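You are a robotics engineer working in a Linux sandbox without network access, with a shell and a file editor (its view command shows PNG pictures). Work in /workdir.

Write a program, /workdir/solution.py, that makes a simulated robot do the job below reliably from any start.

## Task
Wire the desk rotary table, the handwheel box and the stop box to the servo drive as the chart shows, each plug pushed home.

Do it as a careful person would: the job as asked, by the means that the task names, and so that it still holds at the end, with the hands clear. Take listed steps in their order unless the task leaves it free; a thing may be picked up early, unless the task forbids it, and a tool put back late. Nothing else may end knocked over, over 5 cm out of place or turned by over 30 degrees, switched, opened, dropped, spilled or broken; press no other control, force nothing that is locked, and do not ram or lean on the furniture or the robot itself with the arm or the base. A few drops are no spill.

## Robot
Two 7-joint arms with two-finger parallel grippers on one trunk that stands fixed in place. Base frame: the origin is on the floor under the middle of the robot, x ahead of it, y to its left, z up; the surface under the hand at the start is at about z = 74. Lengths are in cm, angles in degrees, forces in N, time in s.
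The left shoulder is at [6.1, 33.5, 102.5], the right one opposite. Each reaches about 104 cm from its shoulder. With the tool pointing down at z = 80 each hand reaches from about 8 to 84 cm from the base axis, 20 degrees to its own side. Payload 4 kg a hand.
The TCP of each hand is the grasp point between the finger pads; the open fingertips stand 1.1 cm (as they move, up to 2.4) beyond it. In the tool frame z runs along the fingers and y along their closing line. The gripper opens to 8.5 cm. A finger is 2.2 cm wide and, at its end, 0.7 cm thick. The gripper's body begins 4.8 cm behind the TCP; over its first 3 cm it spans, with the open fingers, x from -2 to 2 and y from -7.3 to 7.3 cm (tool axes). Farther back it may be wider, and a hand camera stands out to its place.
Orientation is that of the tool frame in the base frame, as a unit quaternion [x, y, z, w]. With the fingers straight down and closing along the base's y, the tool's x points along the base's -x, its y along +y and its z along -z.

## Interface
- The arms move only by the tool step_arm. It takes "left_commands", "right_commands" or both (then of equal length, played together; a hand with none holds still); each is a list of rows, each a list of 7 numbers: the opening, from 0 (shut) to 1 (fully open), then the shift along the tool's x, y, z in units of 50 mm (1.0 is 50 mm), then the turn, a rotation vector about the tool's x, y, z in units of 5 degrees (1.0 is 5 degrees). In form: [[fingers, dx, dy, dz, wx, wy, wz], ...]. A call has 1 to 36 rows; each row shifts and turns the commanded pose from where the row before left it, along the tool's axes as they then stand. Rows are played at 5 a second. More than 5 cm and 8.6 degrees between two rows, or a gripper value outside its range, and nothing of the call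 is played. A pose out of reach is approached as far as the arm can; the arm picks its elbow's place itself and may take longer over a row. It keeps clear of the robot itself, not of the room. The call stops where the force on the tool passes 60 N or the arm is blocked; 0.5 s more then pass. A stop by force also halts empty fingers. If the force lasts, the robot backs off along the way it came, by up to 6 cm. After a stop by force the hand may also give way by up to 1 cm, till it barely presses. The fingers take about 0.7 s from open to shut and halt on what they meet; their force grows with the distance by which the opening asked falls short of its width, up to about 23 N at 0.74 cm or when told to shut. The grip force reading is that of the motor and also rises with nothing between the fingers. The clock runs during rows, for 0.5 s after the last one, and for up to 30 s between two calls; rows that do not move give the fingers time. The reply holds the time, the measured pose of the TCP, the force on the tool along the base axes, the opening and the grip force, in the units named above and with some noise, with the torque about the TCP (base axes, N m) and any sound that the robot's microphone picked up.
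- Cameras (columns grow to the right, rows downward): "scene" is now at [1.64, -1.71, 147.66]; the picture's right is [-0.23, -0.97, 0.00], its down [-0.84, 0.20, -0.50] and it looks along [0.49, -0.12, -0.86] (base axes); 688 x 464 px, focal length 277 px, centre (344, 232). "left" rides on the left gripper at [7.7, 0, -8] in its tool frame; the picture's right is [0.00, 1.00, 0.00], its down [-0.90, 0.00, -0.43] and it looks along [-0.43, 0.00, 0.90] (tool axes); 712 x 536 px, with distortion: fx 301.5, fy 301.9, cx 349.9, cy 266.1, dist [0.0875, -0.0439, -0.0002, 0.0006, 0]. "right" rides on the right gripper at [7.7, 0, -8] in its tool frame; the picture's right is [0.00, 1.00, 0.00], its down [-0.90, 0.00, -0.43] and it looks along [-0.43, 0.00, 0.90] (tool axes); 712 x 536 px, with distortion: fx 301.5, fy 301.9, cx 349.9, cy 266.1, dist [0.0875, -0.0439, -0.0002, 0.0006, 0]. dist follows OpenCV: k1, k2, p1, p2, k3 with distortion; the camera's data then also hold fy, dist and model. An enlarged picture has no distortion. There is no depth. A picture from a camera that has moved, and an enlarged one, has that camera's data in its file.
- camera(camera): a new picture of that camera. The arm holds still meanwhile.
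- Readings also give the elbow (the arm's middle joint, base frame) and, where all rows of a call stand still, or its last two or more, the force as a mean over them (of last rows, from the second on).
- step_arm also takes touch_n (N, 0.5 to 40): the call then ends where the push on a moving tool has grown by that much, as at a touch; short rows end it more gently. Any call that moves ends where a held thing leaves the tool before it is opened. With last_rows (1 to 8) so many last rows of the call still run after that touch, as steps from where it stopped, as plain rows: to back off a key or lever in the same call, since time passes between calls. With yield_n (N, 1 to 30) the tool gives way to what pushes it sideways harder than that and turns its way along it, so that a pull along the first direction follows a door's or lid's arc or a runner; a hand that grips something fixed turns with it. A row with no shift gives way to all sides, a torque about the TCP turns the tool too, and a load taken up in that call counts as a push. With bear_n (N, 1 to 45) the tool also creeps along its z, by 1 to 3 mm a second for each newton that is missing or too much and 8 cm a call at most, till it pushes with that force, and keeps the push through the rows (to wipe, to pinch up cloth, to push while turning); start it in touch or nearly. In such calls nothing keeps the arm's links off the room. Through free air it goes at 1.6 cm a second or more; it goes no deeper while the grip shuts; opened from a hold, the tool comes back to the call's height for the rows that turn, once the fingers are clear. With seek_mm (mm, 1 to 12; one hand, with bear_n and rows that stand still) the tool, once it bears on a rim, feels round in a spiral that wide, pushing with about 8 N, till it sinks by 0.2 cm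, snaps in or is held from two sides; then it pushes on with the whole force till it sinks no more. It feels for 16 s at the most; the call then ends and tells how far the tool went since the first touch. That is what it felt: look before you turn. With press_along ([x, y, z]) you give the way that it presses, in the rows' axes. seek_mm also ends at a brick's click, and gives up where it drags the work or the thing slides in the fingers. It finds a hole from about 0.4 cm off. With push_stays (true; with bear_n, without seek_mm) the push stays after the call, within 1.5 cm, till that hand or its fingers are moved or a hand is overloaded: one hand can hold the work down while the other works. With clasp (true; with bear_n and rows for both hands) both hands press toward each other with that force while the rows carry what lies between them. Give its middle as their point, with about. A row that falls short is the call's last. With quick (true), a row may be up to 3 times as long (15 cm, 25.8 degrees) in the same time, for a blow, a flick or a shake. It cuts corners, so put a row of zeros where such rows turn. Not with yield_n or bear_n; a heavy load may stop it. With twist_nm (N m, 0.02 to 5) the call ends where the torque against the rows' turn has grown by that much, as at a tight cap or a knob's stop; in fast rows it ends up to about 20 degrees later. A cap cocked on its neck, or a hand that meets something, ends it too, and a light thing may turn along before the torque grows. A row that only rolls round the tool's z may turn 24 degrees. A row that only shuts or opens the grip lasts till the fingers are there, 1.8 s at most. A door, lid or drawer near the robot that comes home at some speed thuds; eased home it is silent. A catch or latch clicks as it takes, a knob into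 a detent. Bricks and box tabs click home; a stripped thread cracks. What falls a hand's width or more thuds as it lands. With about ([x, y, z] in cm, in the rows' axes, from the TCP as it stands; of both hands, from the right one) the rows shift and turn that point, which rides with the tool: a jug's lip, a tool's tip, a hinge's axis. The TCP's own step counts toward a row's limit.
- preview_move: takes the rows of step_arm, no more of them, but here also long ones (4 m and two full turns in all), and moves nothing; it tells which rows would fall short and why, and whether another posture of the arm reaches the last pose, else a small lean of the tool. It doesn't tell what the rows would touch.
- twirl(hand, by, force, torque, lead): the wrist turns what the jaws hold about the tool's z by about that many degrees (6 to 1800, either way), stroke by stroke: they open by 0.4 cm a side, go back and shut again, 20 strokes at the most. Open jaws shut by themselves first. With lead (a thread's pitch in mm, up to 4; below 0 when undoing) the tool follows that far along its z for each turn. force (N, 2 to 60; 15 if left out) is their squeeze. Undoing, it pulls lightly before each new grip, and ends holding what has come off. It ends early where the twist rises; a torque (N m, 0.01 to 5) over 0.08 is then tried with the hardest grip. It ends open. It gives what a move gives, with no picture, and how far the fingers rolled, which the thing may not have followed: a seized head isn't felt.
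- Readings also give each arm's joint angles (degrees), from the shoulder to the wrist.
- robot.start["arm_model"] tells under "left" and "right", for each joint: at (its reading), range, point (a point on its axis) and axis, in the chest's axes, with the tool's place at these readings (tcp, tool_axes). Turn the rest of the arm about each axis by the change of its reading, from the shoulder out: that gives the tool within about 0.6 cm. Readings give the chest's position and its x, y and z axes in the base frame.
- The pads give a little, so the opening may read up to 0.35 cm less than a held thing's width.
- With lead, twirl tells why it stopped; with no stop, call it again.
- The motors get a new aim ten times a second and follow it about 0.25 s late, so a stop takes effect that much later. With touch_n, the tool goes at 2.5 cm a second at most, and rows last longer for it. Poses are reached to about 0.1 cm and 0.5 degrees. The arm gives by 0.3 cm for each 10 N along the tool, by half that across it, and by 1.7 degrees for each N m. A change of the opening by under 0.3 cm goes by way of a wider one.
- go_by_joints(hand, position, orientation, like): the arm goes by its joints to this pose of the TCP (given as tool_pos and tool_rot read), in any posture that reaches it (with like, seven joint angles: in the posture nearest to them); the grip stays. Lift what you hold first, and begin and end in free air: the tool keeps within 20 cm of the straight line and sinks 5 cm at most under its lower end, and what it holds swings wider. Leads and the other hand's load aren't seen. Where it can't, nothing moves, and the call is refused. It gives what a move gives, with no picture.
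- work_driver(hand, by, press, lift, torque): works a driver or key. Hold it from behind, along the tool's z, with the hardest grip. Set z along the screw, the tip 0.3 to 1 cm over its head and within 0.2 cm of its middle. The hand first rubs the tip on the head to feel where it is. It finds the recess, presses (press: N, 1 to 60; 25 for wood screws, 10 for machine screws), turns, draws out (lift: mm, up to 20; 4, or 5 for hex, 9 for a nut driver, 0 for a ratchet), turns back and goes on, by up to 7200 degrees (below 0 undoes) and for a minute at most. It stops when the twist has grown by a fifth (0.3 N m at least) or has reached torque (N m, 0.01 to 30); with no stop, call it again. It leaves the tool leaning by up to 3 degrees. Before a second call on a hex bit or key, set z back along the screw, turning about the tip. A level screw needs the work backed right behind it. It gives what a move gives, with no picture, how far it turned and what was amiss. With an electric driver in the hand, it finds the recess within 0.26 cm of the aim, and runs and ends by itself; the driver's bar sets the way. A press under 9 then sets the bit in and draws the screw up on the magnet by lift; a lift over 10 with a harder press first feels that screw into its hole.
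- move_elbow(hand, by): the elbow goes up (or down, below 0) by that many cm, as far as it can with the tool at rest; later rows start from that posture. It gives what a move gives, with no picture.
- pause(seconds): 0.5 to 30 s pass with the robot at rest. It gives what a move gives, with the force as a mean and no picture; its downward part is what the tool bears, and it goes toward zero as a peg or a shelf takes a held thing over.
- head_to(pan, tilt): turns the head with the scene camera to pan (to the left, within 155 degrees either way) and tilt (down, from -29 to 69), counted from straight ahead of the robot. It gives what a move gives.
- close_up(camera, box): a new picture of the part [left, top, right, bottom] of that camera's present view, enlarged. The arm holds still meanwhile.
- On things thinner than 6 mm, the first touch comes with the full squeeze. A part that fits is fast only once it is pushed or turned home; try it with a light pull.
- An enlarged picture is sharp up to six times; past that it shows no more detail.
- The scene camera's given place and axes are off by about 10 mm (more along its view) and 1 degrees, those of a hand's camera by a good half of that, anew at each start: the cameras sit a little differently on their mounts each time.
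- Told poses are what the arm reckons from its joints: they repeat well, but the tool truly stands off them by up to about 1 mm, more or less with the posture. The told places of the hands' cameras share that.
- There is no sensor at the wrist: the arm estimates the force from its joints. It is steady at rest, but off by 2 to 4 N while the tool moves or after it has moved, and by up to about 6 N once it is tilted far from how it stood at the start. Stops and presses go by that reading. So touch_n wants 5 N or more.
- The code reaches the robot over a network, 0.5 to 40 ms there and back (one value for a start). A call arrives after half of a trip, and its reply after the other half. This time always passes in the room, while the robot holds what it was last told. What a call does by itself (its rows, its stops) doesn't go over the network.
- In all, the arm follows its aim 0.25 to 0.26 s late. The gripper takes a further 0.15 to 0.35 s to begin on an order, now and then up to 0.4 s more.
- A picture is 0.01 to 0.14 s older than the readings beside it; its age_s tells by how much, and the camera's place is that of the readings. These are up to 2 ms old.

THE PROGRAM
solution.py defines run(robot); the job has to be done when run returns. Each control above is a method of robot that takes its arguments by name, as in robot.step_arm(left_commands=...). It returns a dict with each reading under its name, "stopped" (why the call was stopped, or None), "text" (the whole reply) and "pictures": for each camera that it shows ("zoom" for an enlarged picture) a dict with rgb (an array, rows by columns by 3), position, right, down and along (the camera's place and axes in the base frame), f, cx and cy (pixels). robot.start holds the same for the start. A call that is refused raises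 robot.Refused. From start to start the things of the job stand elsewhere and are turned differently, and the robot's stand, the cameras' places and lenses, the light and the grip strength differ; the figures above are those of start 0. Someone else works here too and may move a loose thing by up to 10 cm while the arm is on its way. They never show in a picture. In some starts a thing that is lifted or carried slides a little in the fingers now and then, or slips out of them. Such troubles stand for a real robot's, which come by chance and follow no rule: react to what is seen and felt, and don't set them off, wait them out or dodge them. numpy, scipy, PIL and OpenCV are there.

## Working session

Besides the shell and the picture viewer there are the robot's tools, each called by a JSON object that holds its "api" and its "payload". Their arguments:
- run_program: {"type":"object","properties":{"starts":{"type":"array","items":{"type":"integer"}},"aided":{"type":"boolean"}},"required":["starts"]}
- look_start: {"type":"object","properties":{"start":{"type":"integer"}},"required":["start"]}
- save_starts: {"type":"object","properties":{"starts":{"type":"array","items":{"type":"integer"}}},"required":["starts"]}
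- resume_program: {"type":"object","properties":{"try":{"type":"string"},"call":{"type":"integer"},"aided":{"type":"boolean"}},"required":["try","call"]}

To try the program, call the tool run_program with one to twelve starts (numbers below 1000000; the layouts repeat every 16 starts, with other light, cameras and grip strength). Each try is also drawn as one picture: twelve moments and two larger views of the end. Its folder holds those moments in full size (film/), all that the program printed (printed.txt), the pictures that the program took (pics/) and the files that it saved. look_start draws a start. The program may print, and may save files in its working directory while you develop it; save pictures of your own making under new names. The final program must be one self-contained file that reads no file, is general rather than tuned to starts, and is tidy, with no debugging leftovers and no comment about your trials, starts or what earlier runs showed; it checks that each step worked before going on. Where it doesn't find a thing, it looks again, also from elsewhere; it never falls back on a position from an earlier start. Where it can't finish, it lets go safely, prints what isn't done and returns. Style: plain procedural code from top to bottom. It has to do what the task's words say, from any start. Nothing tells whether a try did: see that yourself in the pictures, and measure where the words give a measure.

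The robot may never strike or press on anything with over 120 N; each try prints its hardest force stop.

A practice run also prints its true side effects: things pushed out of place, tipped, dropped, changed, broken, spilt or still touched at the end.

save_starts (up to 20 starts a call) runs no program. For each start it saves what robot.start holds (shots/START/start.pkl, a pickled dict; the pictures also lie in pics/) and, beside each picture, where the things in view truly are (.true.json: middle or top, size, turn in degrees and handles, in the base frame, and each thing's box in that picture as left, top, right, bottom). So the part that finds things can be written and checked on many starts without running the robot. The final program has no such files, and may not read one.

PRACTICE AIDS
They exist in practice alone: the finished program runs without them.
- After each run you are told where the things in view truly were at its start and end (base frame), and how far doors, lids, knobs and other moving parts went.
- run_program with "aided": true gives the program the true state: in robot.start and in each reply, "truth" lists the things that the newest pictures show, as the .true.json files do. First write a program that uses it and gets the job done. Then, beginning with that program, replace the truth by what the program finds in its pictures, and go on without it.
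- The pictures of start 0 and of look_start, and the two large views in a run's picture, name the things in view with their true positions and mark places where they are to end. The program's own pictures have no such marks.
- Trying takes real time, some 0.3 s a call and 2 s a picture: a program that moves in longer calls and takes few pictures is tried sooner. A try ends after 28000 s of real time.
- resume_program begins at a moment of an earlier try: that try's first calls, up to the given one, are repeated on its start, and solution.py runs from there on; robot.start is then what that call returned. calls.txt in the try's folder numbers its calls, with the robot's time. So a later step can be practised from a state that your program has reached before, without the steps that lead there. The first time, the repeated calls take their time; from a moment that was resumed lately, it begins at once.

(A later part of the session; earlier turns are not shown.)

```bash
cd /workdir && cmp main.py solution.py; wc -l main.py && sed -n 1,330p main.py
```

```text
1382 main.py
"""Wire the rotary table, the handwheel box and the stop box to the servo drive.

The program finds the sockets with the hand cameras and pairs them by matching their labels with the
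words on the chart. Then, looking afresh before every step, it lays the leads apart so that they
cannot wind round each other, carries each lead to its sockets with one plug in each hand, pushes
the plugs in till they snap and checks by sight that they sit home.

Lengths are in cm, angles in degrees, forces in N. A hand's attitude is (yaw, roll, pitch): with
all zero it points down and holds a plug that points along +x; roll turns about that plug and
pitch lifts its nose. Row coordinates are (out from the devices' fronts, to the left along them,
up from the bench).
"""
import itertools
from types import SimpleNamespace

import cv2
import numpy as np
from scipy import ndimage
from scipy.optimize import least_squares, linear_sum_assignment, minimize
from scipy.spatial.transform import Rotation

COLOURS = ("orange", "green", "blue", "yellow")
SIDE = {"left": 1, "right": -1}
UP = np.array([0.0, 0.0, 1.0])
STILL = [0.0] * 6

# The robot.
POINTING_DOWN = np.diag([-1.0, 1.0, -1.0])
CAMERA_MOUNT = np.array([7.7, 0.0, -8.0])
SHOULDER = np.array([6.1, 33.5, 102.5])
REST = np.array([30.0, 60.0, 90.0])
REST_JOINTS = [-60, 20, -15, 115, 5, 45, 160]
WRIST_LENGTH = 31.0
WRIST_REACH = 70.5
ARM_GIVE = 0.09
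FINGERTIP = 2.4
FULL_OPENING = 8.5
BENCH_HEIGHT = 74.0

# The parts. Places on a plug count from its middle toward its nose.
PLUG_RADIUS = 0.72
PLUG_SHOULDER = 1.4
PIN_LENGTH = 1.1
PLUG_BODY = ((-1.6, 0.57), (-1.26, 0.745), (0.8, 0.735))
PLUG_BOOT = ((-2.5, 0.27), (-1.6, 0.5))
PINCH = -0.65
CABLE_RADIUS = 0.25
LEAD_SPAN = 44.0
SOCKET_RADIUS = 0.42
SOCKET_HEIGHT = 4.2

CELL = 0.1
CARRY_HEIGHT = 6.5
DRAW_HEIGHT = 2.4
PLUG_ROOM = 4.2
EDGE_MARGIN = 6.5
HANDS_APART = 21.0
AIM_DISTANCE = 4.4
SEATED_GAP = 0.18
MOST_STEPS = 36


# ---------------------------------------------------------------- geometry

def heading(yaw):
    return np.array([np.cos(np.radians(yaw)), np.sin(np.radians(yaw)), 0.0])


def yaw_of(vector):
    return np.degrees(np.arctan2(vector[1], vector[0]))


def wrapped(angle):
    return (angle + 180) % 360 - 180


def hand_yaw(hand, yaw):
    """The same yaw, counted within the one turn that this hand's wrist covers."""
    return SIDE[hand] * ((SIDE[hand] * yaw + 90) % 360 - 90)


def tool_axes(attitude):
    yaw, roll, pitch = attitude
    return Rotation.from_euler("ZXY", [yaw, roll, -pitch], degrees=True).as_matrix() @ POINTING_DOWN


def row_axes(job):
    return np.array([-heading(job.row_yaw), heading(job.row_yaw + 90), UP])


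def to_row(job, points):
    return (np.asarray(points) - job.row_origin) @ row_axes(job).T


def from_row(job, points):
    return np.asarray(points) @ row_axes(job) + job.row_origin


def lattice(first, second, third):
    return np.stack(np.meshgrid(first, second, third, indexing="ij"), -1).astype(float)


def distance_to_rod(points, middle, direction, half_length):
    offset = points - middle
    along = np.clip(offset @ direction, -half_length, half_length)
    return np.linalg.norm(offset - along[..., None] * direction, axis=-1)


# ---------------------------------------------------------------- moving

def tool_pose(job, hand):
    return (np.array(job.now[hand + "_tool_pos"]),
            Rotation.from_quat(job.now[hand + "_tool_rot"]).as_matrix())


def tool_attitude(job, hand):
    turn = Rotation.from_matrix(tool_pose(job, hand)[1] @ POINTING_DOWN)
    yaw, roll, pitch = turn.as_euler("ZXY", degrees=True)
    return np.array([hand_yaw(hand, yaw), roll, -pitch])


def play(job, rows, **options):
    """Play each hand's rows of (shift, turn) at its set opening; True if nothing stopped them."""
    commands = {hand + "_commands": [[job.opening[hand] / FULL_OPENING] + [float(value) / 5 for value in row]
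                                     for row in rows[hand]] for hand in rows}
    for first in range(0, max(map(len, rows.values())), 36):
        job.now = job.robot.step_arm(**{name: part[first:first + 36] for name, part in commands.items()}, **options)
        job.heard += str(job.now.get("heard", ""))
        if job.now["stopped"]:
            return False
    return True


def move(job, routes, pace=4.5, settle=0, **options):
    """Take each hand through its (position, attitude) waypoints, in step; True if they arrived."""
    poses = {hand: (tool_pose(job, hand)[0], tool_attitude(job, hand)) for hand in routes}
    rows = {hand: [] for hand in routes}
    for waypoints in zip(*routes.values()):
        legs = {hand: (goal - poses[hand][0], np.subtract(attitude, poses[hand][1]))
                for hand, (goal, attitude) in zip(routes, waypoints)}
        count = int(np.ceil(max(max(np.linalg.norm(shift) / pace, np.abs(turn).sum() / 8.4)
                                for shift, turn in legs.values())))
        for hand, (shift, turn) in legs.items():
            axes = [tool_axes(poses[hand][1] + part * turn) for part in np.linspace(0, 1, count + 1)]
            rows[hand] += [[*(before.T @ shift / count), *Rotation.from_matrix(before.T @ after).as_rotvec(True)]
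                           for before, after in zip(axes, axes[1:])]
        poses = dict(zip(routes, waypoints))
    if not play(job, {hand: rows[hand] + [STILL] * settle for hand in rows}, **options):
        return False
    return all(np.linalg.norm(tool_pose(job, hand)[0] - goal) < 0.6
               and np.abs(tool_pose(job, hand)[1] - tool_axes(attitude)).max() < 0.06
               for hand, (goal, attitude) in poses.items())


def slide(job, hand, shift, pace, **options):
    """Shift the hand's aim by a vector of the base frame; True if nothing stopped it."""
    count = int(np.linalg.norm(shift) / pace) + 1
    step = tool_pose(job, hand)[1].T @ shift / count
    return play(job, {hand: [[*step, 0, 0, 0]] * count}, **options)


def set_fingers(job, hand, opening):
    job.opening[hand] = opening
    play(job, {hand: [STILL] * 2})
    return job.now[hand + "_grip_width"]


def way_up(job, hand, height):
    """The waypoint that draws the hand back along its fingers till their tips are that high."""
    position, axes = tool_pose(job, hand)
    missing = max(0.0, height + FINGERTIP - to_row(job, position)[2])
    return position + axes[:, 2] * missing / axes[2, 2], tool_attitude(job, hand)


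def park(job, hands):
    """Take the hands out of the head camera's view of the work."""
    move(job, {hand: [way_up(job, hand, 10), (REST * [1, SIDE[hand], 1], (70 * SIDE[hand], 0, 0))] for hand in hands})


def unwind_arms(job):
    """Bring each parked arm into the posture from which it reaches across the bench."""
    for hand in SIDE:
        if np.abs(np.subtract(job.now[hand + "_joint angles"], REST_JOINTS)).max() > 60:
            slide(job, hand, 15 * UP, 4.5)
            try:
                job.now = job.robot.go_by_joints(hand=hand, position=list(job.now[hand + "_tool_pos"]),
                                                 orientation=list(job.now[hand + "_tool_rot"]), like=REST_JOINTS)
            except job.robot.Refused:
                print(f"The {hand} arm keeps its posture.")
            park(job, [hand])


# ---------------------------------------------------------------- cameras

def as_view(job, camera, picture):
    """A picture with its camera's data. `error` is shared, so it follows later calibration."""
    axes = np.stack([picture["right"], picture["down"], picture["along"]], 1)
    origin = np.array(picture["position"])
    if camera in SIDE:
        position, tool = tool_pose(job, camera)
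        origin = position + tool @ CAMERA_MOUNT
    return SimpleNamespace(camera=camera, rgb=picture["rgb"], origin=origin, axes=axes,
                           focal=np.array([picture["f"], picture.get("fy", picture["f"])]),
                           centre=np.array([picture["cx"], picture["cy"]]),
                           dist=picture.get("dist"), error=job.camera_error[camera])


def project(view, points, error=None):
    """Pixels of base-frame points; `error` is the camera's shift and turn on its mount."""
    error = view.error if error is None else error
    local = (points - view.origin) @ view.axes - error[:3]
    local = local @ cv2.Rodrigues(np.radians(error[3:]))[0]
    depth = np.maximum(local[..., 2], 0.1)
    x, y = local[..., 0] / depth, local[..., 1] / depth
    if view.dist is not None:
        k1, k2, p1, p2, k3 = view.dist
        r2 = np.minimum(x * x + y * y, 2.4)
        scale = 1 + k1 * r2 + k2 * r2 ** 2 + k3 * r2 ** 3
        x, y = (x * scale + 2 * p1 * x * y + p2 * (r2 + 2 * x * x),
                y * scale + 2 * p2 * x * y + p1 * (r2 + 2 * y * y))
    return np.stack([x, y], -1) * view.focal + view.centre - 0.5


def look(job, camera, points=None):
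    """A new picture; with points, one that is enlarged to the part that shows them."""
    if points is None:
        job.whole_view[camera] = as_view(job, camera, job.robot.camera(camera=camera)["pictures"][camera])
        return job.whole_view[camera]
    whole = SimpleNamespace(**vars(job.whole_view[camera]))
    if camera in SIDE:
        position, tool = tool_pose(job, camera)
        whole.origin, whole.axes = position + tool @ CAMERA_MOUNT, tool @ job.mount_axes[camera]
    pixels = project(whole, np.reshape(points, (-1, 3)))
    size = np.array(whole.rgb.shape[1::-1])
    low = np.clip(pixels.min(0), 0, size - 60)
    high = np.clip(pixels.max(0), low + 60, size)
    reply = job.robot.close_up(camera=camera, box=[int(value) for value in (*low, *high)])
    return as_view(job, camera, reply["pictures"]["zoom"])


def resample(view, points):
    """The picture's colours at a sheet of points, and which of the points it shows."""
    pixels = project(view, points).astype(np.float32)
    shown = ((pixels > 1) & (pixels < np.array(view.rgb.shape[1::-1]) - 2)).all(-1)
    rgb = cv2.remap(view.rgb, pixels[..., 0], pixels[..., 1], cv2.INTER_LINEAR,
                    borderMode=cv2.BORDER_REPLICATE)
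    return rgb, shown


def tint(rgb):
    """Logarithms of red over green and of blue over green."""
    level = np.log(cv2.GaussianBlur(rgb.astype(np.float32), (0, 0), 0.7) + 12)
    return level[..., [0, 2]] - level[..., [1]]


def glare(rgb):
    """From 0 to 1, how near each pixel is to the level at which this picture is overexposed."""
    level = rgb.max(-1).astype(np.float32)
    return np.clip((level / max(np.percentile(level, 99.8), 190) - 0.91) / 0.05, 0, 1)


def colour_masks(job, rgb):
    """For each lead colour, where it is; tints count from that of the bench, and double in glare."""
    red, blue = np.moveaxis(tint(rgb) - job.bench_tint, -1, 0)
    reddish = red > 0.25 - 0.25 * blue
    red, blue = (1 + glare(rgb)) * [red, blue]
    return {"orange": reddish & (red > 0.43) & (blue < -0.18),
            "green": (red < -0.28) & (blue < -0.05),
            "blue": (blue - red > 0.42) & (blue > 0.25),
            "yellow": ~reddish & (red > -0.02) & (blue < -0.4)}


def blobs(mask, least_area):
    """The connected parts of a mask as arrays of (row, column), the largest first."""
    labels, _ = ndimage.label(mask, np.ones((3, 3)))
    parts = [np.argwhere(labels[box] == number) + [box[0].start, box[1].start]
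             for number, box in enumerate(ndimage.find_objects(labels), 1)]
    return sorted((part for part in parts if len(part) >= least_area), key=len, reverse=True)


def main_axis(points):
    """Middle and direction of a cloud of points, and its spread along and across that."""
    middle = points.mean(0)
    _, spread, axes = np.linalg.svd(points - middle, full_matrices=False)
    return middle, axes[0], spread / np.sqrt(len(points))


# ---------------------------------------------------------------- finding the sockets

def find_drive(job):
    """Set the row's frame roughly, from the long black box that stands on the green bench."""
    step = 0.25
    points = lattice(np.arange(12, 100, step), np.arange(-70, 70, step), BENCH_HEIGHT)[:, :, 0]
    rgb, shown = resample(job.whole_view["scene"], points)
    tints, grey = tint(rgb), rgb.mean(2)
    green = blobs(shown & (tints[..., 0] < -0.02) & (tints.sum(2) < -0.16), 10000)
    if not green:
        return False
    bench = tuple(green[0].T)
    job.bench_tint = np.median(tints[bench], 0)
    outline = cv2.convexHull(green[0][:, ::-1].astype(np.int32))
    on_bench = cv2.fillConvexPoly(np.zeros(grey.shape, np.uint8), outline, 1) > 0
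    dark = on_bench & shown & (grey < 0.55 * np.median(grey[bench]))
    for part in blobs(ndimage.binary_opening(dark, np.ones((6, 6))), 600):
        columns = np.unique(part[:, 1])
        front = points[[part[part[:, 1] == column, 0].min() for column in columns], columns]
        middle, direction, spread = main_axis(front[len(front) // 5:-len(front) // 5])
        if 20 < len(columns) * step < 45 and spread[1] < 0.35:
            job.row_origin = middle
            job.row_yaw = yaw_of(direction * np.sign(direction[1])) - 90
            places = to_row(job, points[bench])
            job.bench_depth = np.percentile(places[np.abs(places[:, 1]) < 25, 0], 99)
            return True
    return False


def roundness(rgb, step):
    """How well each place is ringed by a socket's edge, and how busy its surroundings are."""
    level = cv2.GaussianBlur(np.log(rgb.astype(np.float32).mean(2) + 25), (0, 0), 0.04 / step)
    slope = (cv2.Sobel(level, -1, 1, 0) + 1j * cv2.Sobel(level, -1, 0, 1)) / (8 * step)
    edges = slope ** 2 / (np.abs(slope) ** 2 + 0.25)
    span = np.arange(-round(1.5 / step), round(1.5 / step) + 1) * step
    offset = span[None] + 1j * span[:, None]
    weight = np.exp(-0.5 * ((np.abs(offset) - SOCKET_RADIUS) / 0.1) ** 2)
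    ring = weight * np.exp(2j * np.angle(offset)) / weight.sum()
    beside = ((np.abs(offset.real) > 0.8) & (np.abs(offset.imag) < 0.6)).astype(np.float32)
    return (cv2.filter2D(edges.real, -1, ring.real) + cv2.filter2D(edges.imag, -1, ring.imag),
            cv2.filter2D(np.abs(edges), -1, beside / beside.sum()))
```

```bash
cd /workdir && cat off.py && ls shots | head -80
```

```text
from main import *
import main, pickle, glob, zlib, json, time, sys
np.set_printoptions(precision=2, suppress=True, linewidth=160)
def V(f):
    d=pickle.load(open(f,'rb')); d['rgb']=cv2.imdecode(d['rgb'],1); return SimpleNamespace(**d)
def v(run,n): return V(f'runs/{run}/v{n:03d}.pkl')
def state(run,n=None):
    fs=sorted(glob.glob(f'runs/{run}/state*.bin'))
    if n is not None: fs=[f for f in fs if int(f[-7:-4])<=n][-1:]
    return SimpleNamespace(**pickle.loads(zlib.decompress(open(fs[0],'rb').read())))
def show(im): cv2.imwrite('pics/a.png',im[...,::-1])
0
1
10
11
11200
12
12800
13
14
14400
15
1600
16000
17600
19200
2
20800
208000
22400
24000
25600
27200
28800
3
30400
3200
4
4800
5
6
6400
7
8
8000
9
9600
```

```bash
cd /workdir && sed -n 330,860p main.py
```

```text
def front_sheet(job, middle, half_width, low, high, step):
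    """Points on the devices' fronts around `middle`, laid out as they read."""
    offsets = lattice(0, np.arange(half_width, -half_width, -step), np.arange(high, low, -step))
    return middle + offsets[0].swapaxes(0, 1) @ row_axes(job)


def peak_point(score, points, row, column):
    """The place of a peak of `score`, finer than its cells."""
    near = np.s_[max(row - 3, 0):row + 4, max(column - 3, 0):column + 4]
    weight = np.maximum(score[near] - 0.8 * score[row, column], 0)
    return np.tensordot(weight, points[near], 2) / weight.sum()


def sockets_in(job, view, leeway):
    """Sightings of sockets in a picture that may show them too high or too low by `leeway`."""
    step = 0.05
    points = front_sheet(job, job.row_origin + SOCKET_HEIGHT * UP, 45, -leeway, leeway, step)
    rgb, shown = resample(view, points)
    ring, busy = roundness(rgb, step)
    peaks = (ring == ndimage.maximum_filter(ring, 21)) & (ring - busy > 0.4) & (busy < 0.3)
    sightings = []
    for row, column in np.argwhere(peaks & ndimage.minimum_filter(shown, 41)):
        point = peak_point(ring, points, row, column)
        ray = point - view.origin
        place = view.origin + ray * (job.row_origin[2] + SOCKET_HEIGHT - view.origin[2]) / ray[2]
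        sightings.append(SimpleNamespace(view=view, pixel=project(view, point), place=place))
    return sightings


def group_sightings(job, sightings):
    """Sightings gathered by socket, from left to right; stray ones are left out."""
    places = to_row(job, [sighting.place for sighting in sightings])
    free = np.abs(places[:, 0] - np.median(places[:, 0])) < 2.2
    groups = []
    while free.any() and len(groups) < 2 * len(COLOURS):
        near = (np.linalg.norm(places[:, None] - places, axis=2) < 2.8) & free & free[:, None]
        members = np.flatnonzero(near[near.sum(1).argmax()])
        free[members] = False
        if len(members) > 1:
            groups.append((-places[members, 1].mean(), [sightings[index] for index in members]))
    return [group for _, group in sorted(groups, key=lambda entry: entry[0])]


def adjust(job, groups):
    """Solve for the sockets' places and the hand cameras' errors together; set the row's frame."""
    def misfit(values):
        errors, places = dict(zip(SIDE, values[:12].reshape(2, 6))), values[12:].reshape(-1, 3)
        terms = [(project(sighting.view, place, errors[sighting.view.camera]) - sighting.pixel) / 0.7
                 for place, group in zip(places, groups) for sighting in group]
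        out, left, up = to_row(job, places).T
        off_line = out - np.polyval(np.polyfit(left, out, 1), left)
        return np.concatenate(terms + [values[:12] / 0.6, off_line / 0.04, (up - up.mean()) / 0.04])

    guess = [np.median([sighting.place for sighting in group], 0) for group in groups]
    result = least_squares(misfit, np.concatenate([np.zeros(12), *guess]), loss="soft_l1", f_scale=1.5)
    for hand, error in zip(SIDE, result.x[:12].reshape(2, 6)):
        job.camera_error[hand][:] = error
    places = result.x[12:].reshape(-1, 3)
    middle, direction, _ = main_axis(places)
    job.row_origin = middle - SOCKET_HEIGHT * UP
    job.row_yaw = yaw_of(direction * np.sign(direction[1])) - 90
    return places, np.percentile(np.abs(result.fun), 90)


def make_socket(job, place, group):
    """A socket with the picture of its label. Only the drive has light letters on a dark front."""
    points = front_sheet(job, place, 2.85, 1.2, 3.1, 0.04)
    sheets = [resample(sighting.view, points) for sighting in group]
    sizes = [shown.all() * cv2.contourArea(cv2.convexHull(
        project(sighting.view, points).reshape(-1, 2).astype(np.float32)))
        for sighting, (_, shown) in zip(group, sheets)]
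    grey = sheets[int(np.argmax(sizes))][0].mean(2).astype(np.float32)
    ink = grey - np.median(grey[-4:], 0)
    on_drive = ink.mean() > 0
    ink = np.maximum(ink if on_drive else -ink, 0)
    marked = ink > 0.5 * np.percentile(ink, 97)
    rows, columns = np.flatnonzero(marked.mean(1) > 0.1), np.flatnonzero(marked.mean(0) > 0.05)
    if len(rows) and len(columns):
        ink = ink[rows[0]:rows[-1] + 1, columns[0]:columns[-1] + 1]
    return SimpleNamespace(place=place, label=ink, on_drive=on_drive, colour=None, filled=False)


def view_fronts(job, hand, shift):
    """Pictures of this hand's half of the row, from attitudes that differ enough to calibrate."""
    views = []
    side = SIDE[hand]
    job.opening[hand] = FULL_OPENING
    for out, left, yaw, pitch in ((10, 17, 80, 0), (1, 22, 35, 15), (0, 23, 0, 20), (3, 14, 0, 0), (0, 3, 10, 20)):
        attitude = (job.row_yaw + side * yaw, 0, pitch)
        target = from_row(job, [out, side * (left + shift), SOCKET_HEIGHT])
        position = target - tool_axes(attitude) @ (CAMERA_MOUNT + 23 * job.mount_axes[hand][:, 2])
        move(job, {hand: [(position, attitude)]}, settle=1)
        views.append(look(job, hand))
    park(job, [hand])
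    return views


def find_sockets(job):
    """Find all sockets, two for each lead, and calibrate the hand cameras on them."""
    views = []
    for shift in (0, 6, -4):
        for hand in SIDE:
            views += view_fronts(job, hand, shift)
        for _ in range(3):
            sightings = [sighting for view in views for sighting in sockets_in(job, view, 5)]
            groups = group_sightings(job, sightings) if sightings else []
            if len(groups) < 3:
                break
            places, misfit = adjust(job, groups)
        else:
            sockets = [make_socket(job, place, group) for place, group in zip(places, groups)]
            on_drive = sum(socket.on_drive for socket in sockets)
            if misfit < 4 and on_drive == len(sockets) - on_drive == len(COLOURS):
                job.sockets = sockets
                return True
    return False


def calibrate_head(job):
    """Make the head camera agree with the hands on the sockets of the light boxes; True if it does."""
    places = np.array([socket.place for socket in job.sockets if not socket.on_drive])
    view = look(job, "scene", places[:, None] + lattice((-8, 8), (-8, 8), 0).reshape(-1, 3))
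    sightings = sockets_in(job, view, 10)
    candidates = [[seen.pixel for seen in sightings if np.linalg.norm(seen.place - place) < 9] for place in places]

    def misfit(error, pixels):
        return np.append(project(view, places, error) - pixels, error)

    fits = [least_squares(misfit, np.zeros(6), args=(pixels,)) for pixels in itertools.product(*candidates)]
    best = min(fits, key=lambda fit: fit.cost, default=None)
    if best is None or best.cost > 30:
        return False
    view.error[:] = best.x
    return True


# ---------------------------------------------------------------- reading the chart

def chart_bars(job, view):
    """The ends (left, right) of each colour's bar on the chart, in pixels."""
    grey = view.rgb.mean(2)
    behind_row = project(view, from_row(job, [[-4, 30, 8], [-4, -30, 8]]))
    bars = {}
    for colour, mask in colour_masks(job, view.rgb).items():
        for part in blobs(ndimage.binary_opening(mask, np.ones((3, 3))), 150):
            middle, direction, spread = main_axis(part[:, ::-1])
            beside = middle + np.outer([-3, 3], [-direction[1], direction[0]]) * spread[1]
            paper = ndimage.map_coordinates(grey, beside.T[::-1], order=0).max()
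            if (4 * spread[1] < spread[0] < 25 * spread[1] and paper > np.median(grey) * 0.9
                    and middle[1] < np.interp(middle[0], *behind_row.T)):
                reach = direction * np.sign(direction[0]) * spread[0] * np.sqrt(3)
                bars[colour] = np.array([middle - reach, middle + reach])
                break
    return bars


def word_match(label, field):
    """How well a socket's label matches a word anywhere in a field of the chart, at most 1."""
    best = -1.0
    for width, stretch in itertools.product(range(56, 124, 2), (0.8, 0.9, 1.0, 1.12, 1.25)):
        height = int(np.clip(stretch * width * label.shape[0] / label.shape[1], 6, 40))
        word = np.pad(cv2.resize(label, (width, height), interpolation=cv2.INTER_AREA), 2)
        best = max(best, cv2.matchTemplate(field, word, cv2.TM_CCOEFF_NORMED).max())
    return best


def read_chart(job, half_width):
    """Give each socket the colour of the chart's row that bears its label."""
    region = from_row(job, lattice((-12, -28), (-half_width, half_width), (2, 32)))
    view = look(job, "scene", region)
    bars = chart_bars(job, view)
    if len(bars) < len(COLOURS):
        return False
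    order = sorted(bars, key=lambda colour: bars[colour][:, 1].mean())
    ends = [[x, 32 + 64 * row] for row in range(len(order)) for x in (140, 280)]
    warp, _ = cv2.findHomography(np.concatenate([bars[colour] for colour in order]), np.array(ends, float))
    if warp is None:
        return False
    ink = 255 - cv2.warpPerspective(view.rgb.mean(2).astype(np.float32), warp, (420, 280))
    for on_drive, columns in ((True, np.s_[:140]), (False, np.s_[280:])):
        sockets = [socket for socket in job.sockets if socket.on_drive == on_drive]
        match = np.array([[word_match(socket.label, ink[14 + 64 * row:70 + 64 * row, columns])
                           for row in range(len(order))] for socket in sockets])
        chosen = linear_sum_assignment(-match)
        if match[chosen].min() < 0.55:
            return False
        for socket, row in zip(sockets, chosen[1]):
            socket.colour = order[row]
    job.chart_order = order
    return True


# ---------------------------------------------------------------- finding the leads

def cells_at(plan, layer, points):
    """A layer of a plan of the bench, read at base-frame points."""
    index = np.rint((points[..., :2] - plan.points[0, 0, :2]) / CELL).astype(int)
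    index = np.clip(index, 0, np.array(layer.shape) - 1)
    return layer[index[..., 0], index[..., 1]]


def patch(place, yaw, along, across):
    """Points of a level patch, by their distances along and across a heading."""
    return place + lattice(along, across, 0).reshape(-1, 3) @ [heading(yaw), heading(yaw + 90), UP]


def match_plug(plan, own, other, bodies, yaws):
    """The best (score, place, yaw) for a plug whose coloured body is at one of `bodies`."""
    parts = ((own + 0.4 * other, np.linspace(-1.3, 0.7, 9), np.linspace(-0.6, 0.6, 7), 1.0),
             (own, np.linspace(-1.3, 0.7, 9), (-0.95, -0.85, 0.85, 0.95), -0.5),
             (own, (0.95, 1.1), np.linspace(-0.6, 0.6, 5), -0.3),
             (own, (1.8, 2.1, 2.4), (-0.15, 0.15), -0.2),
             (plan.dark - own, (-2.2, -2.0, -1.8), (-0.2, 0, 0.2), 0.4),
             (own, (-2.8, -3.0, -3.2), (-0.1, 0.1), 0.2))
    best = (-np.inf, None, None)
    for yaw in yaws:
        places = bodies + 0.4 * heading(yaw)
        score = sum(weight * cells_at(plan, layer, patch(places[:, None], yaw, along, across)).mean(1)
                    for layer, along, across, weight in parts)
        if score.max() > best[0]:
            best = (score.max(), places[score.argmax()], yaw)
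    return best


def plugs_on(plan, colour):
    """The plugs of one colour that lie on the bench, the clearest first."""
    own = cv2.GaussianBlur(plan.masks[colour].astype(np.float32), (0, 0), 1)
    other = (plan.leads & ~plan.masks[colour]).astype(np.float32)
    bulk = cv2.GaussianBlur(own, (0, 0), 0.6 / CELL)
    peaks = np.argwhere((bulk == ndimage.maximum_filter(bulk, 15)) & (bulk > 0.42))
    matches = []
    for row, column in sorted(peaks, key=lambda peak: -bulk[tuple(peak)])[:8]:
        wide, fine = np.linspace(-0.5, 0.5, 5), np.linspace(-0.2, 0.2, 9)
        _, place, yaw = match_plug(plan, own, other, patch(plan.points[row, column], 0, wide, wide),
                                   range(0, 360, 10))
        matches.append(match_plug(plan, own, other, patch(place, yaw, fine - 0.4, fine),
                                  yaw + np.arange(-8, 9, 2)))
    plugs = []
    for score, place, yaw in sorted(matches, key=lambda match: -match[0]):
        if score > 0.8 and all(np.linalg.norm(place - plug.place) > 1.3 for plug in plugs):
            plugs.append(SimpleNamespace(colour=colour, place=place, yaw=wrapped(yaw), score=score,
                                         radius=PLUG_RADIUS))
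    return plugs


def cleaned(mask, rgb):
    """A lead's mask with streaks of glare filled in, and without specks and colour fringes."""
    mask = mask | (ndimage.binary_closing(mask, np.ones((9, 9))) & (glare(rgb) > 0))
    labels, _ = ndimage.label(mask, np.ones((3, 3)))
    return np.isin(labels, labels[ndimage.minimum_filter(mask, 3)])


def plan_of_bench(job, views, corners):
    """What the pictures show of the bench between the corners, as seen from straight above."""
    low, high = np.reshape(corners, (-1, 3)).min(0), np.reshape(corners, (-1, 3)).max(0)
    points = lattice(np.arange(low[0], high[0], CELL), np.arange(low[1], high[1], CELL),
                     job.row_origin[2] + PLUG_RADIUS)[:, :, 0]
    rgb = np.zeros(points.shape, np.uint8)
    dark, edges = np.zeros((2, *points.shape[:2]), np.float32)
    seen = np.zeros(points.shape[:2], bool)
    in_front = to_row(job, points)[..., 0] > 0.8
    for view in views:
        part, shown = resample(view, points)
        shown &= in_front & ~seen
        if shown.any():
            level = cv2.GaussianBlur(np.log(part.astype(np.float32) + 12), (0, 0), 1.2)
            rgb[shown] = part[shown]
            dark[shown] = np.clip(2.5 - 3.2 * part.max(2) / np.median(part.max(2)[shown]), 0, 1)[shown]
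            edges[shown] = cv2.morphologyEx(level, cv2.MORPH_GRADIENT, np.ones((5, 5))).max(2)[shown]
            seen |= shown
    masks = {colour: cleaned(mask & seen, rgb) for colour, mask in colour_masks(job, rgb).items()}
    plan = SimpleNamespace(points=points, rgb=rgb, masks=masks, dark=dark, bare=seen & (edges < 0.2),
                           leads=np.any(list(masks.values()), 0), plugs=[])
    for colour in COLOURS:
        plan.plugs += plugs_on(plan, colour)[:2 - len(anchors(job, colour))]
    for plug in plan.plugs:
        ray, axis = plug.place - views[0].origin, heading(plug.yaw)
        plug.place = plug.place + 0.6 * PLUG_RADIUS * (ray @ axis) / ray[2] * axis  # its top was seen, not its axis
    return plan


def survey(job):
    """A plan of the working area from the head camera; if that lacks a plug, the hands look from above too."""
    halves = [from_row(job, lattice((0, job.bench_depth + 3), span, 0)) for span in ((-3, 60), (-56, 3))]
    plans = [plan_of_bench(job, [look(job, "scene", half) for half in halves], halves)]
    if len(plans[0].plugs) < sum(not socket.filled for socket in job.sockets):
        move(job, {hand: [(from_row(job, [14, 27 * side, 35]), (job.row_yaw, 0, 0))] for hand, side in SIDE.items()},
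             settle=1)
        plans.append(plan_of_bench(job, [look(job, hand, half) for hand, half in zip(SIDE, halves)], halves))
        park(job, SIDE)
    return max(plans, key=lambda plan: len(plan.plugs))


def anchors(job, colour):
    """The places of the sockets that hold this lead."""
    return [socket.place for socket in job.sockets if socket.colour == colour and socket.filled]


def room_for(plan, colour):
    """For each place on the plan, how far it is to anything but this lead."""
    others = ndimage.maximum_filter(plan.leads & ~plan.masks[colour], 3)
    own = ndimage.maximum_filter(silhouette(plan, colour), 15) & ~others
    return ndimage.distance_transform_edt(np.pad(plan.bare | own, 1))[1:-1, 1:-1] * CELL


def bare_spot(job, plan, colour, wish):
    """A place near `wish` where a plug of this lead can lie with room all round it."""
    out = to_row(job, plan.points)[..., 0]
    cost = np.linalg.norm(plan.points - wish, axis=2) + 5 * np.maximum(0, PLUG_ROOM - room_for(plan, colour))
    cost[(out < 9) | (out > job.bench_depth - EDGE_MARGIN)] = np.inf
    for anchor in anchors(job, colour):
        cost[np.linalg.norm(plan.points - anchor, axis=2) > LEAD_SPAN - 4] = np.inf
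    return plan.points[np.unravel_index(cost.argmin(), cost.shape)]


def silhouette(plan, colour):
    """A lead's mask with the black and the metal parts of its plugs filled in."""
    mask = plan.masks[colour].astype(np.uint8)
    for plug in plan.plugs:
        if plug.colour == colour:
            ends = (patch(plug.place, plug.yaw, (-2.6, 2.2), 0) - plan.points[0, 0])[:, 1::-1] / CELL
            cv2.polylines(mask, [np.rint(ends).astype(np.int32)], False, 1, 9)
    return mask > 0


def lies_on(plan, upper, lower):
    """Whether the lead of one colour cuts the other one's picture in two."""
    mask = silhouette(plan, lower)
    joined, _ = ndimage.label(mask | ndimage.maximum_filter(silhouette(plan, upper), 9), np.ones((3, 3)))
    wholes = [joined[tuple(piece[0])] for piece in blobs(mask, 40)]
    return len(set(wholes)) < len(wholes)


# ---------------------------------------------------------------- measuring a plug closely

def colour_evidence(view, colour):
    """From 1 where a pixel has this colour to -1 where not, bearing glare and shade."""
    rgb = cv2.GaussianBlur(view.rgb.astype(np.float32), (0, 0), 1)
    red, green, blue = np.moveaxis(rgb, -1, 0)
    excess, limit = {"orange": (red - blue, 0.38), "yellow": (red - blue, 0.33),
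                     "green": (green - red, 0.17), "blue": (blue - red, 0.16)}[colour]
    return np.clip(((1 + glare(rgb)) * excess / (rgb.max(2) + 60) - limit) / 0.1, -1, 1)


def outline_of(view, place, direction, profile):
    across = np.cross(direction, UP)
    across /= np.linalg.norm(across)
    angles = np.linspace(0, 2 * np.pi, 32, endpoint=False)[:, None]
    circle = np.cos(angles) * across + np.sin(angles) * np.cross(direction, across)
    rings = np.concatenate([place + along * direction + radius * circle for along, radius in profile])
    return cv2.convexHull(project(view, rings).astype(np.float32))


def sum_inside(running_sum, outline):
    """The sum of a picture inside a polygon, from its running sums along the rows."""
    corners = outline.reshape(-1, 2).astype(float)
    sides = np.roll(corners, -1, 0) - corners
    samples = corners + sides * np.linspace(0.025, 0.975, 20)[:, None, None]
    sums = ndimage.map_coordinates(running_sum, [samples[..., 1], samples[..., 0] - 0.5], order=1, mode="nearest")
    return sums.mean(0) @ sides[:, 1] * np.sign(cv2.contourArea(outline, True))


def fit_plug(view, colour, pose_of, guesses, steps):
    """The values for which pose_of(values) = (place, direction) best covers the plug's coloured
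    body in the picture, and the share of that outline which has the colour."""
    running_sum = np.cumsum(colour_evidence(view, colour), 1, dtype=float)

    def cover(values):
        body, boot = (outline_of(view, *pose_of(values), profile) for profile in (PLUG_BODY, PLUG_BOOT))
        hidden_area, hidden = cv2.intersectConvexConvex(body, boot)
        hidden_sum = sum_inside(running_sum, hidden) if hidden_area > 1 else 0
        return sum_inside(running_sum, body) - hidden_sum, cv2.contourArea(body) - hidden_area

    values = np.array(max(guesses, key=lambda guess: cover(guess)[0]), float)
    for _ in range(2):
        simplex = np.vstack([values, values + np.diag(steps)])
        values = minimize(lambda trial: -cover(trial)[0], values, method="Nelder-Mead",
                          options={"initial_simplex": simplex, "xatol": 0.005, "fatol": 0.5, "maxfev": 400}).x
    total, area = cover(values)
    return values, (1 + total / max(area, 1)) / 2


def measure_hold(job, hand, view, hold):
    """How the plug lies in the fingers, or None if it is not there.

    One picture tells little about its depth in the fingers, so that is kept, and so is its dip
    unless it has clearly changed.
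    """
    position, axes = tool_pose(job, hand)

    def pose_of(values):
        dip = np.radians(values[2] if len(values) > 2 else hold.dip)
        return position + axes @ [*values[:2], hold.place[2]], axes @ [-np.cos(dip), 0, np.sin(dip)]

    guesses = [[hold.place[0] + slip, 0, hold.dip + dip]
               for slip in (-0.8, -0.4, 0, 0.4, 0.8) for dip in (-30, -15, 0, 15)]
    values, share = fit_plug(view, hold.colour, pose_of, guesses, (0.2, 0.1, 5))
    if share < 0.7 or abs(values[1]) > 0.5 or abs(values[0] - hold.place[0]) > 2.5:
        return None
    if abs(values[2] - hold.dip) < 8:
        values = np.append(fit_plug(view, hold.colour, pose_of, [values[:2]], (0.2, 0.1))[0], hold.dip)
    return SimpleNamespace(colour=hold.colour, place=np.append(values[:2], hold.place[2]), dip=values[2],
                           width=hold.width)


# ---------------------------------------------------------------- choosing a grip

def hand_points(opening):
    """Points on the outside of the fingers, the gripper's body and the camera, in the tool frame."""
    half = opening / 2
    profile = np.array([(1.1, half + 0.7, FINGERTIP), (1.1, half + 0.7, 0.6), (1.35, half + 1.4, 0.3),
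                        (1.5, half + 3.2, -2.7), (1.5, 6.9, -6.5), (2.0, 6.9, -7.8)])
    edge = np.concatenate([np.linspace(a, b, 4) for a, b in zip(profile, profile[1:])])
    inner = [(1.1, half, FINGERTIP), (2.0, half + 1.2, -2.2), (2.0, 2.0, -4.8), (3.8, 2.0, -7.8), (4.8, 4.8, -16)]
    fingers = np.vstack([edge, inner])[:, None] * lattice((-1, 0, 1), (-1, 1), 1).reshape(-1, 3)
    camera = CAMERA_MOUNT + lattice((-2.5, 0, 2.8), (-2.3, 0, 2.3), (2, -2))
    return np.vstack([fingers.reshape(-1, 3), camera.reshape(-1, 3)])


def clearance(job, points):
    """The least distance from the points to the devices, their controls, the chart and the plugs that are in."""
    out, left, up = to_row(job, points).T
    along = to_row(job, [socket.place for socket in job.sockets if not socket.on_drive])[:, 1]
    past_row = np.maximum(left - along.max(), along.min() - left) - 3.8
    past_boxes = np.abs(left[:, None] - along).min(1) - 3.8
    gaps = [np.max([out + setback, up - height, aside], 0).min()
            for setback, height, aside in ((0, 8, past_row), (1, 12.5, past_boxes), (9, 36, past_row - 10))]
    inward = heading(job.row_yaw)
    gaps += [distance_to_rod(points, socket.place - 2.2 * inward, inward, 2.2).min() - 1
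             for socket in job.sockets if socket.filled]
    return min(gaps)


def strain(hand, position, attitude):
    """0 for a pose that the arm takes with ease, more for an awkward one, infinite beyond its reach."""
    offset = position - WRIST_LENGTH * tool_axes(attitude)[:, 2] - SHOULDER * [1, SIDE[hand], 1]
    twist = SIDE[hand] * (attitude[0] - yaw_of(offset))
    if np.linalg.norm(offset) > WRIST_REACH or not -35 < twist < 290 or not -70 < SIDE[hand] * attitude[0] < 250:
        return np.inf
    return (0.1 * max(0, -twist) + 0.2 * max(0, SIDE[hand] * attitude[0] - 180)
            + 4 * max(0, 25.5 - np.linalg.norm(offset)))


def finger_room(plan, thing, raised):
    """The (cost, opening, place along the thing) at which the fingers meet the least of other leads.

    Raised fingertips pass over a cable that lies beside a plug, instead of pinching it along.
    """
    other = plan.leads & ~plan.masks[thing.colour]
    is_plug = thing.radius == PLUG_RADIUS
    neighbours = [plug for plug in plan.plugs if plug is not thing]
    options = []
    for gap, along in itertools.product((0.45, 0.28), (PINCH, PINCH - 0.4) if is_plug else (0,)):
        length = along + np.linspace(-1.2, 1.2, 13)
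        inside = thing.radius + gap
        cost = 4 * raised + 2 * abs(gap - 0.45) + 8 * (along < PINCH)
        cost += 400 * cells_at(plan, other, patch(thing.place, thing.yaw, length,
                                                  thing.radius * np.linspace(-0.5, 0.5, 5))).mean()
        for side in (-1, 1):
            under = patch(thing.place, thing.yaw, length, side * (inside + np.linspace(0, 0.8, 9)))
            swept = patch(thing.place, thing.yaw, length, side * np.linspace(thing.radius, inside + 0.8, 14))
            cost += (5 if raised else 25) * np.sqrt(cells_at(plan, plan.leads, under).mean())
            cost += (8 if raised else 90) * np.sqrt(cells_at(plan, other, swept).mean())
            for plug in neighbours:
                cost += 150 * max(0, PLUG_RADIUS - distance_to_rod(swept, plug.place, heading(plug.yaw), 1.8).min())
        options.append((cost, 2 * inside, along))
    cost, opening, along = min(options)
    if is_plug:
        cost += 60 * cells_at(plan, other, patch(thing.place, thing.yaw, np.linspace(-3, 2.5, 23), 0)).mean()
    return cost, opening, along


def choose_grip(job, plan, thing, hands, least_bite=0.1, allowance=0):
    """The most upright grip on a plug or a bit of cable that keeps the hand off everything, or None.

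    The bite is how far the fingertips reach past the thing's axis.
    """
    is_plug = thing.radius == PLUG_RADIUS
    rooms = {raised: finger_room(plan, thing, raised) for raised in {False, is_plug}}
    rolls = (0, -5, 5, -10, 10, -15, 15, -20, 20, -25, 25) if is_plug else (0, -5, 5, -10, 10)
    best = None
    for raised, hand, flip, roll, pitch in itertools.product(rooms, hands, (0,) if is_plug else (0, 180), rolls,
                                                             (0, 8, -8, 16, -16, 25, -25)):
        crowding, opening, along = rooms[raised]
        pinch = thing.place + along * heading(thing.yaw)
        pinch[2] = job.row_origin[2] + thing.radius
        attitude = (hand_yaw(hand, thing.yaw + flip), roll, pitch)
        axes = tool_axes(attitude)
        corner_drop = 1.1 * abs(axes[2, 0]) + (thing.radius + 0.7) * abs(axes[2, 1])
        bite = (thing.radius - corner_drop - 1.9 * CABLE_RADIUS * raised) / -axes[2, 2]
        position = pinch - (FINGERTIP - bite) * axes[:, 2]
        cost = crowding + 0.7 * abs(roll) + 0.5 * abs(pitch) + 5 * (pitch < 0) + strain(hand, position, attitude)
        cost += 0.02 * abs(position[1] - SIDE[hand] * SHOULDER[1])
        cost += 12 * sum(hand == failed and np.linalg.norm(place - thing.place) < 2 for failed, place in job.failures)
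        bite += 0.55 * abs(axes[2, 0])
        if bite < least_bite * is_plug or cost >= (best.cost if best else job.cost_limit + allowance):
            continue
        width = min(opening, 2 * thing.radius + 0.6) if abs(roll) > 10 else opening
        body = position + hand_points(width) @ axes.T
        if clearance(job, np.vstack([body - back * axes[:, 2] for back in (0, 1.5, 3, 4.5)])) > 0.3:
            best = SimpleNamespace(hand=hand, position=position, attitude=attitude, opening=width, cost=cost,
                                   least_bite=least_bite, thing=thing)
    return best


def cable_bits(plan, colour):
    """Straight bits of a lead's cable, about 1.5 cm apart."""
    points = plan.points[plan.masks[colour]]
    bits = []
    free = np.ones(len(points), bool)
    while free.any():
        apart = np.linalg.norm(points - points[free.argmax()], axis=1)
        free &= apart > 1.5
        if (apart < 1.5).sum() > 70:
            middle, direction, spread = main_axis(points[apart < 1.5])
            if spread[0] > 0.75 and spread[1] < 0.23:
                bits.append(SimpleNamespace(colour=colour, place=middle, yaw=yaw_of(direction), radius=CABLE_RADIUS))
    return bits


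# ---------------------------------------------------------------- picking up and laying down

def route_to(job, hand, goal, attitude, height):
    """Waypoints to a pose with the fingertips that high on the way, swinging out from the devices if need be."""
    start, start_attitude = way_up(job, hand, height)
    end = goal + max(0.0, height + FINGERTIP - to_row(job, goal)[2]) * UP
    body = hand_points(max(job.opening[hand], job.now[hand + "_grip_width"]))
    for least_out in (-20, 4, 6, 8, 10, 12):
        first, last = (place - max(0.0, least_out - to_row(job, place)[0]) * heading(job.row_yaw)
                       for place in (start, end))
```

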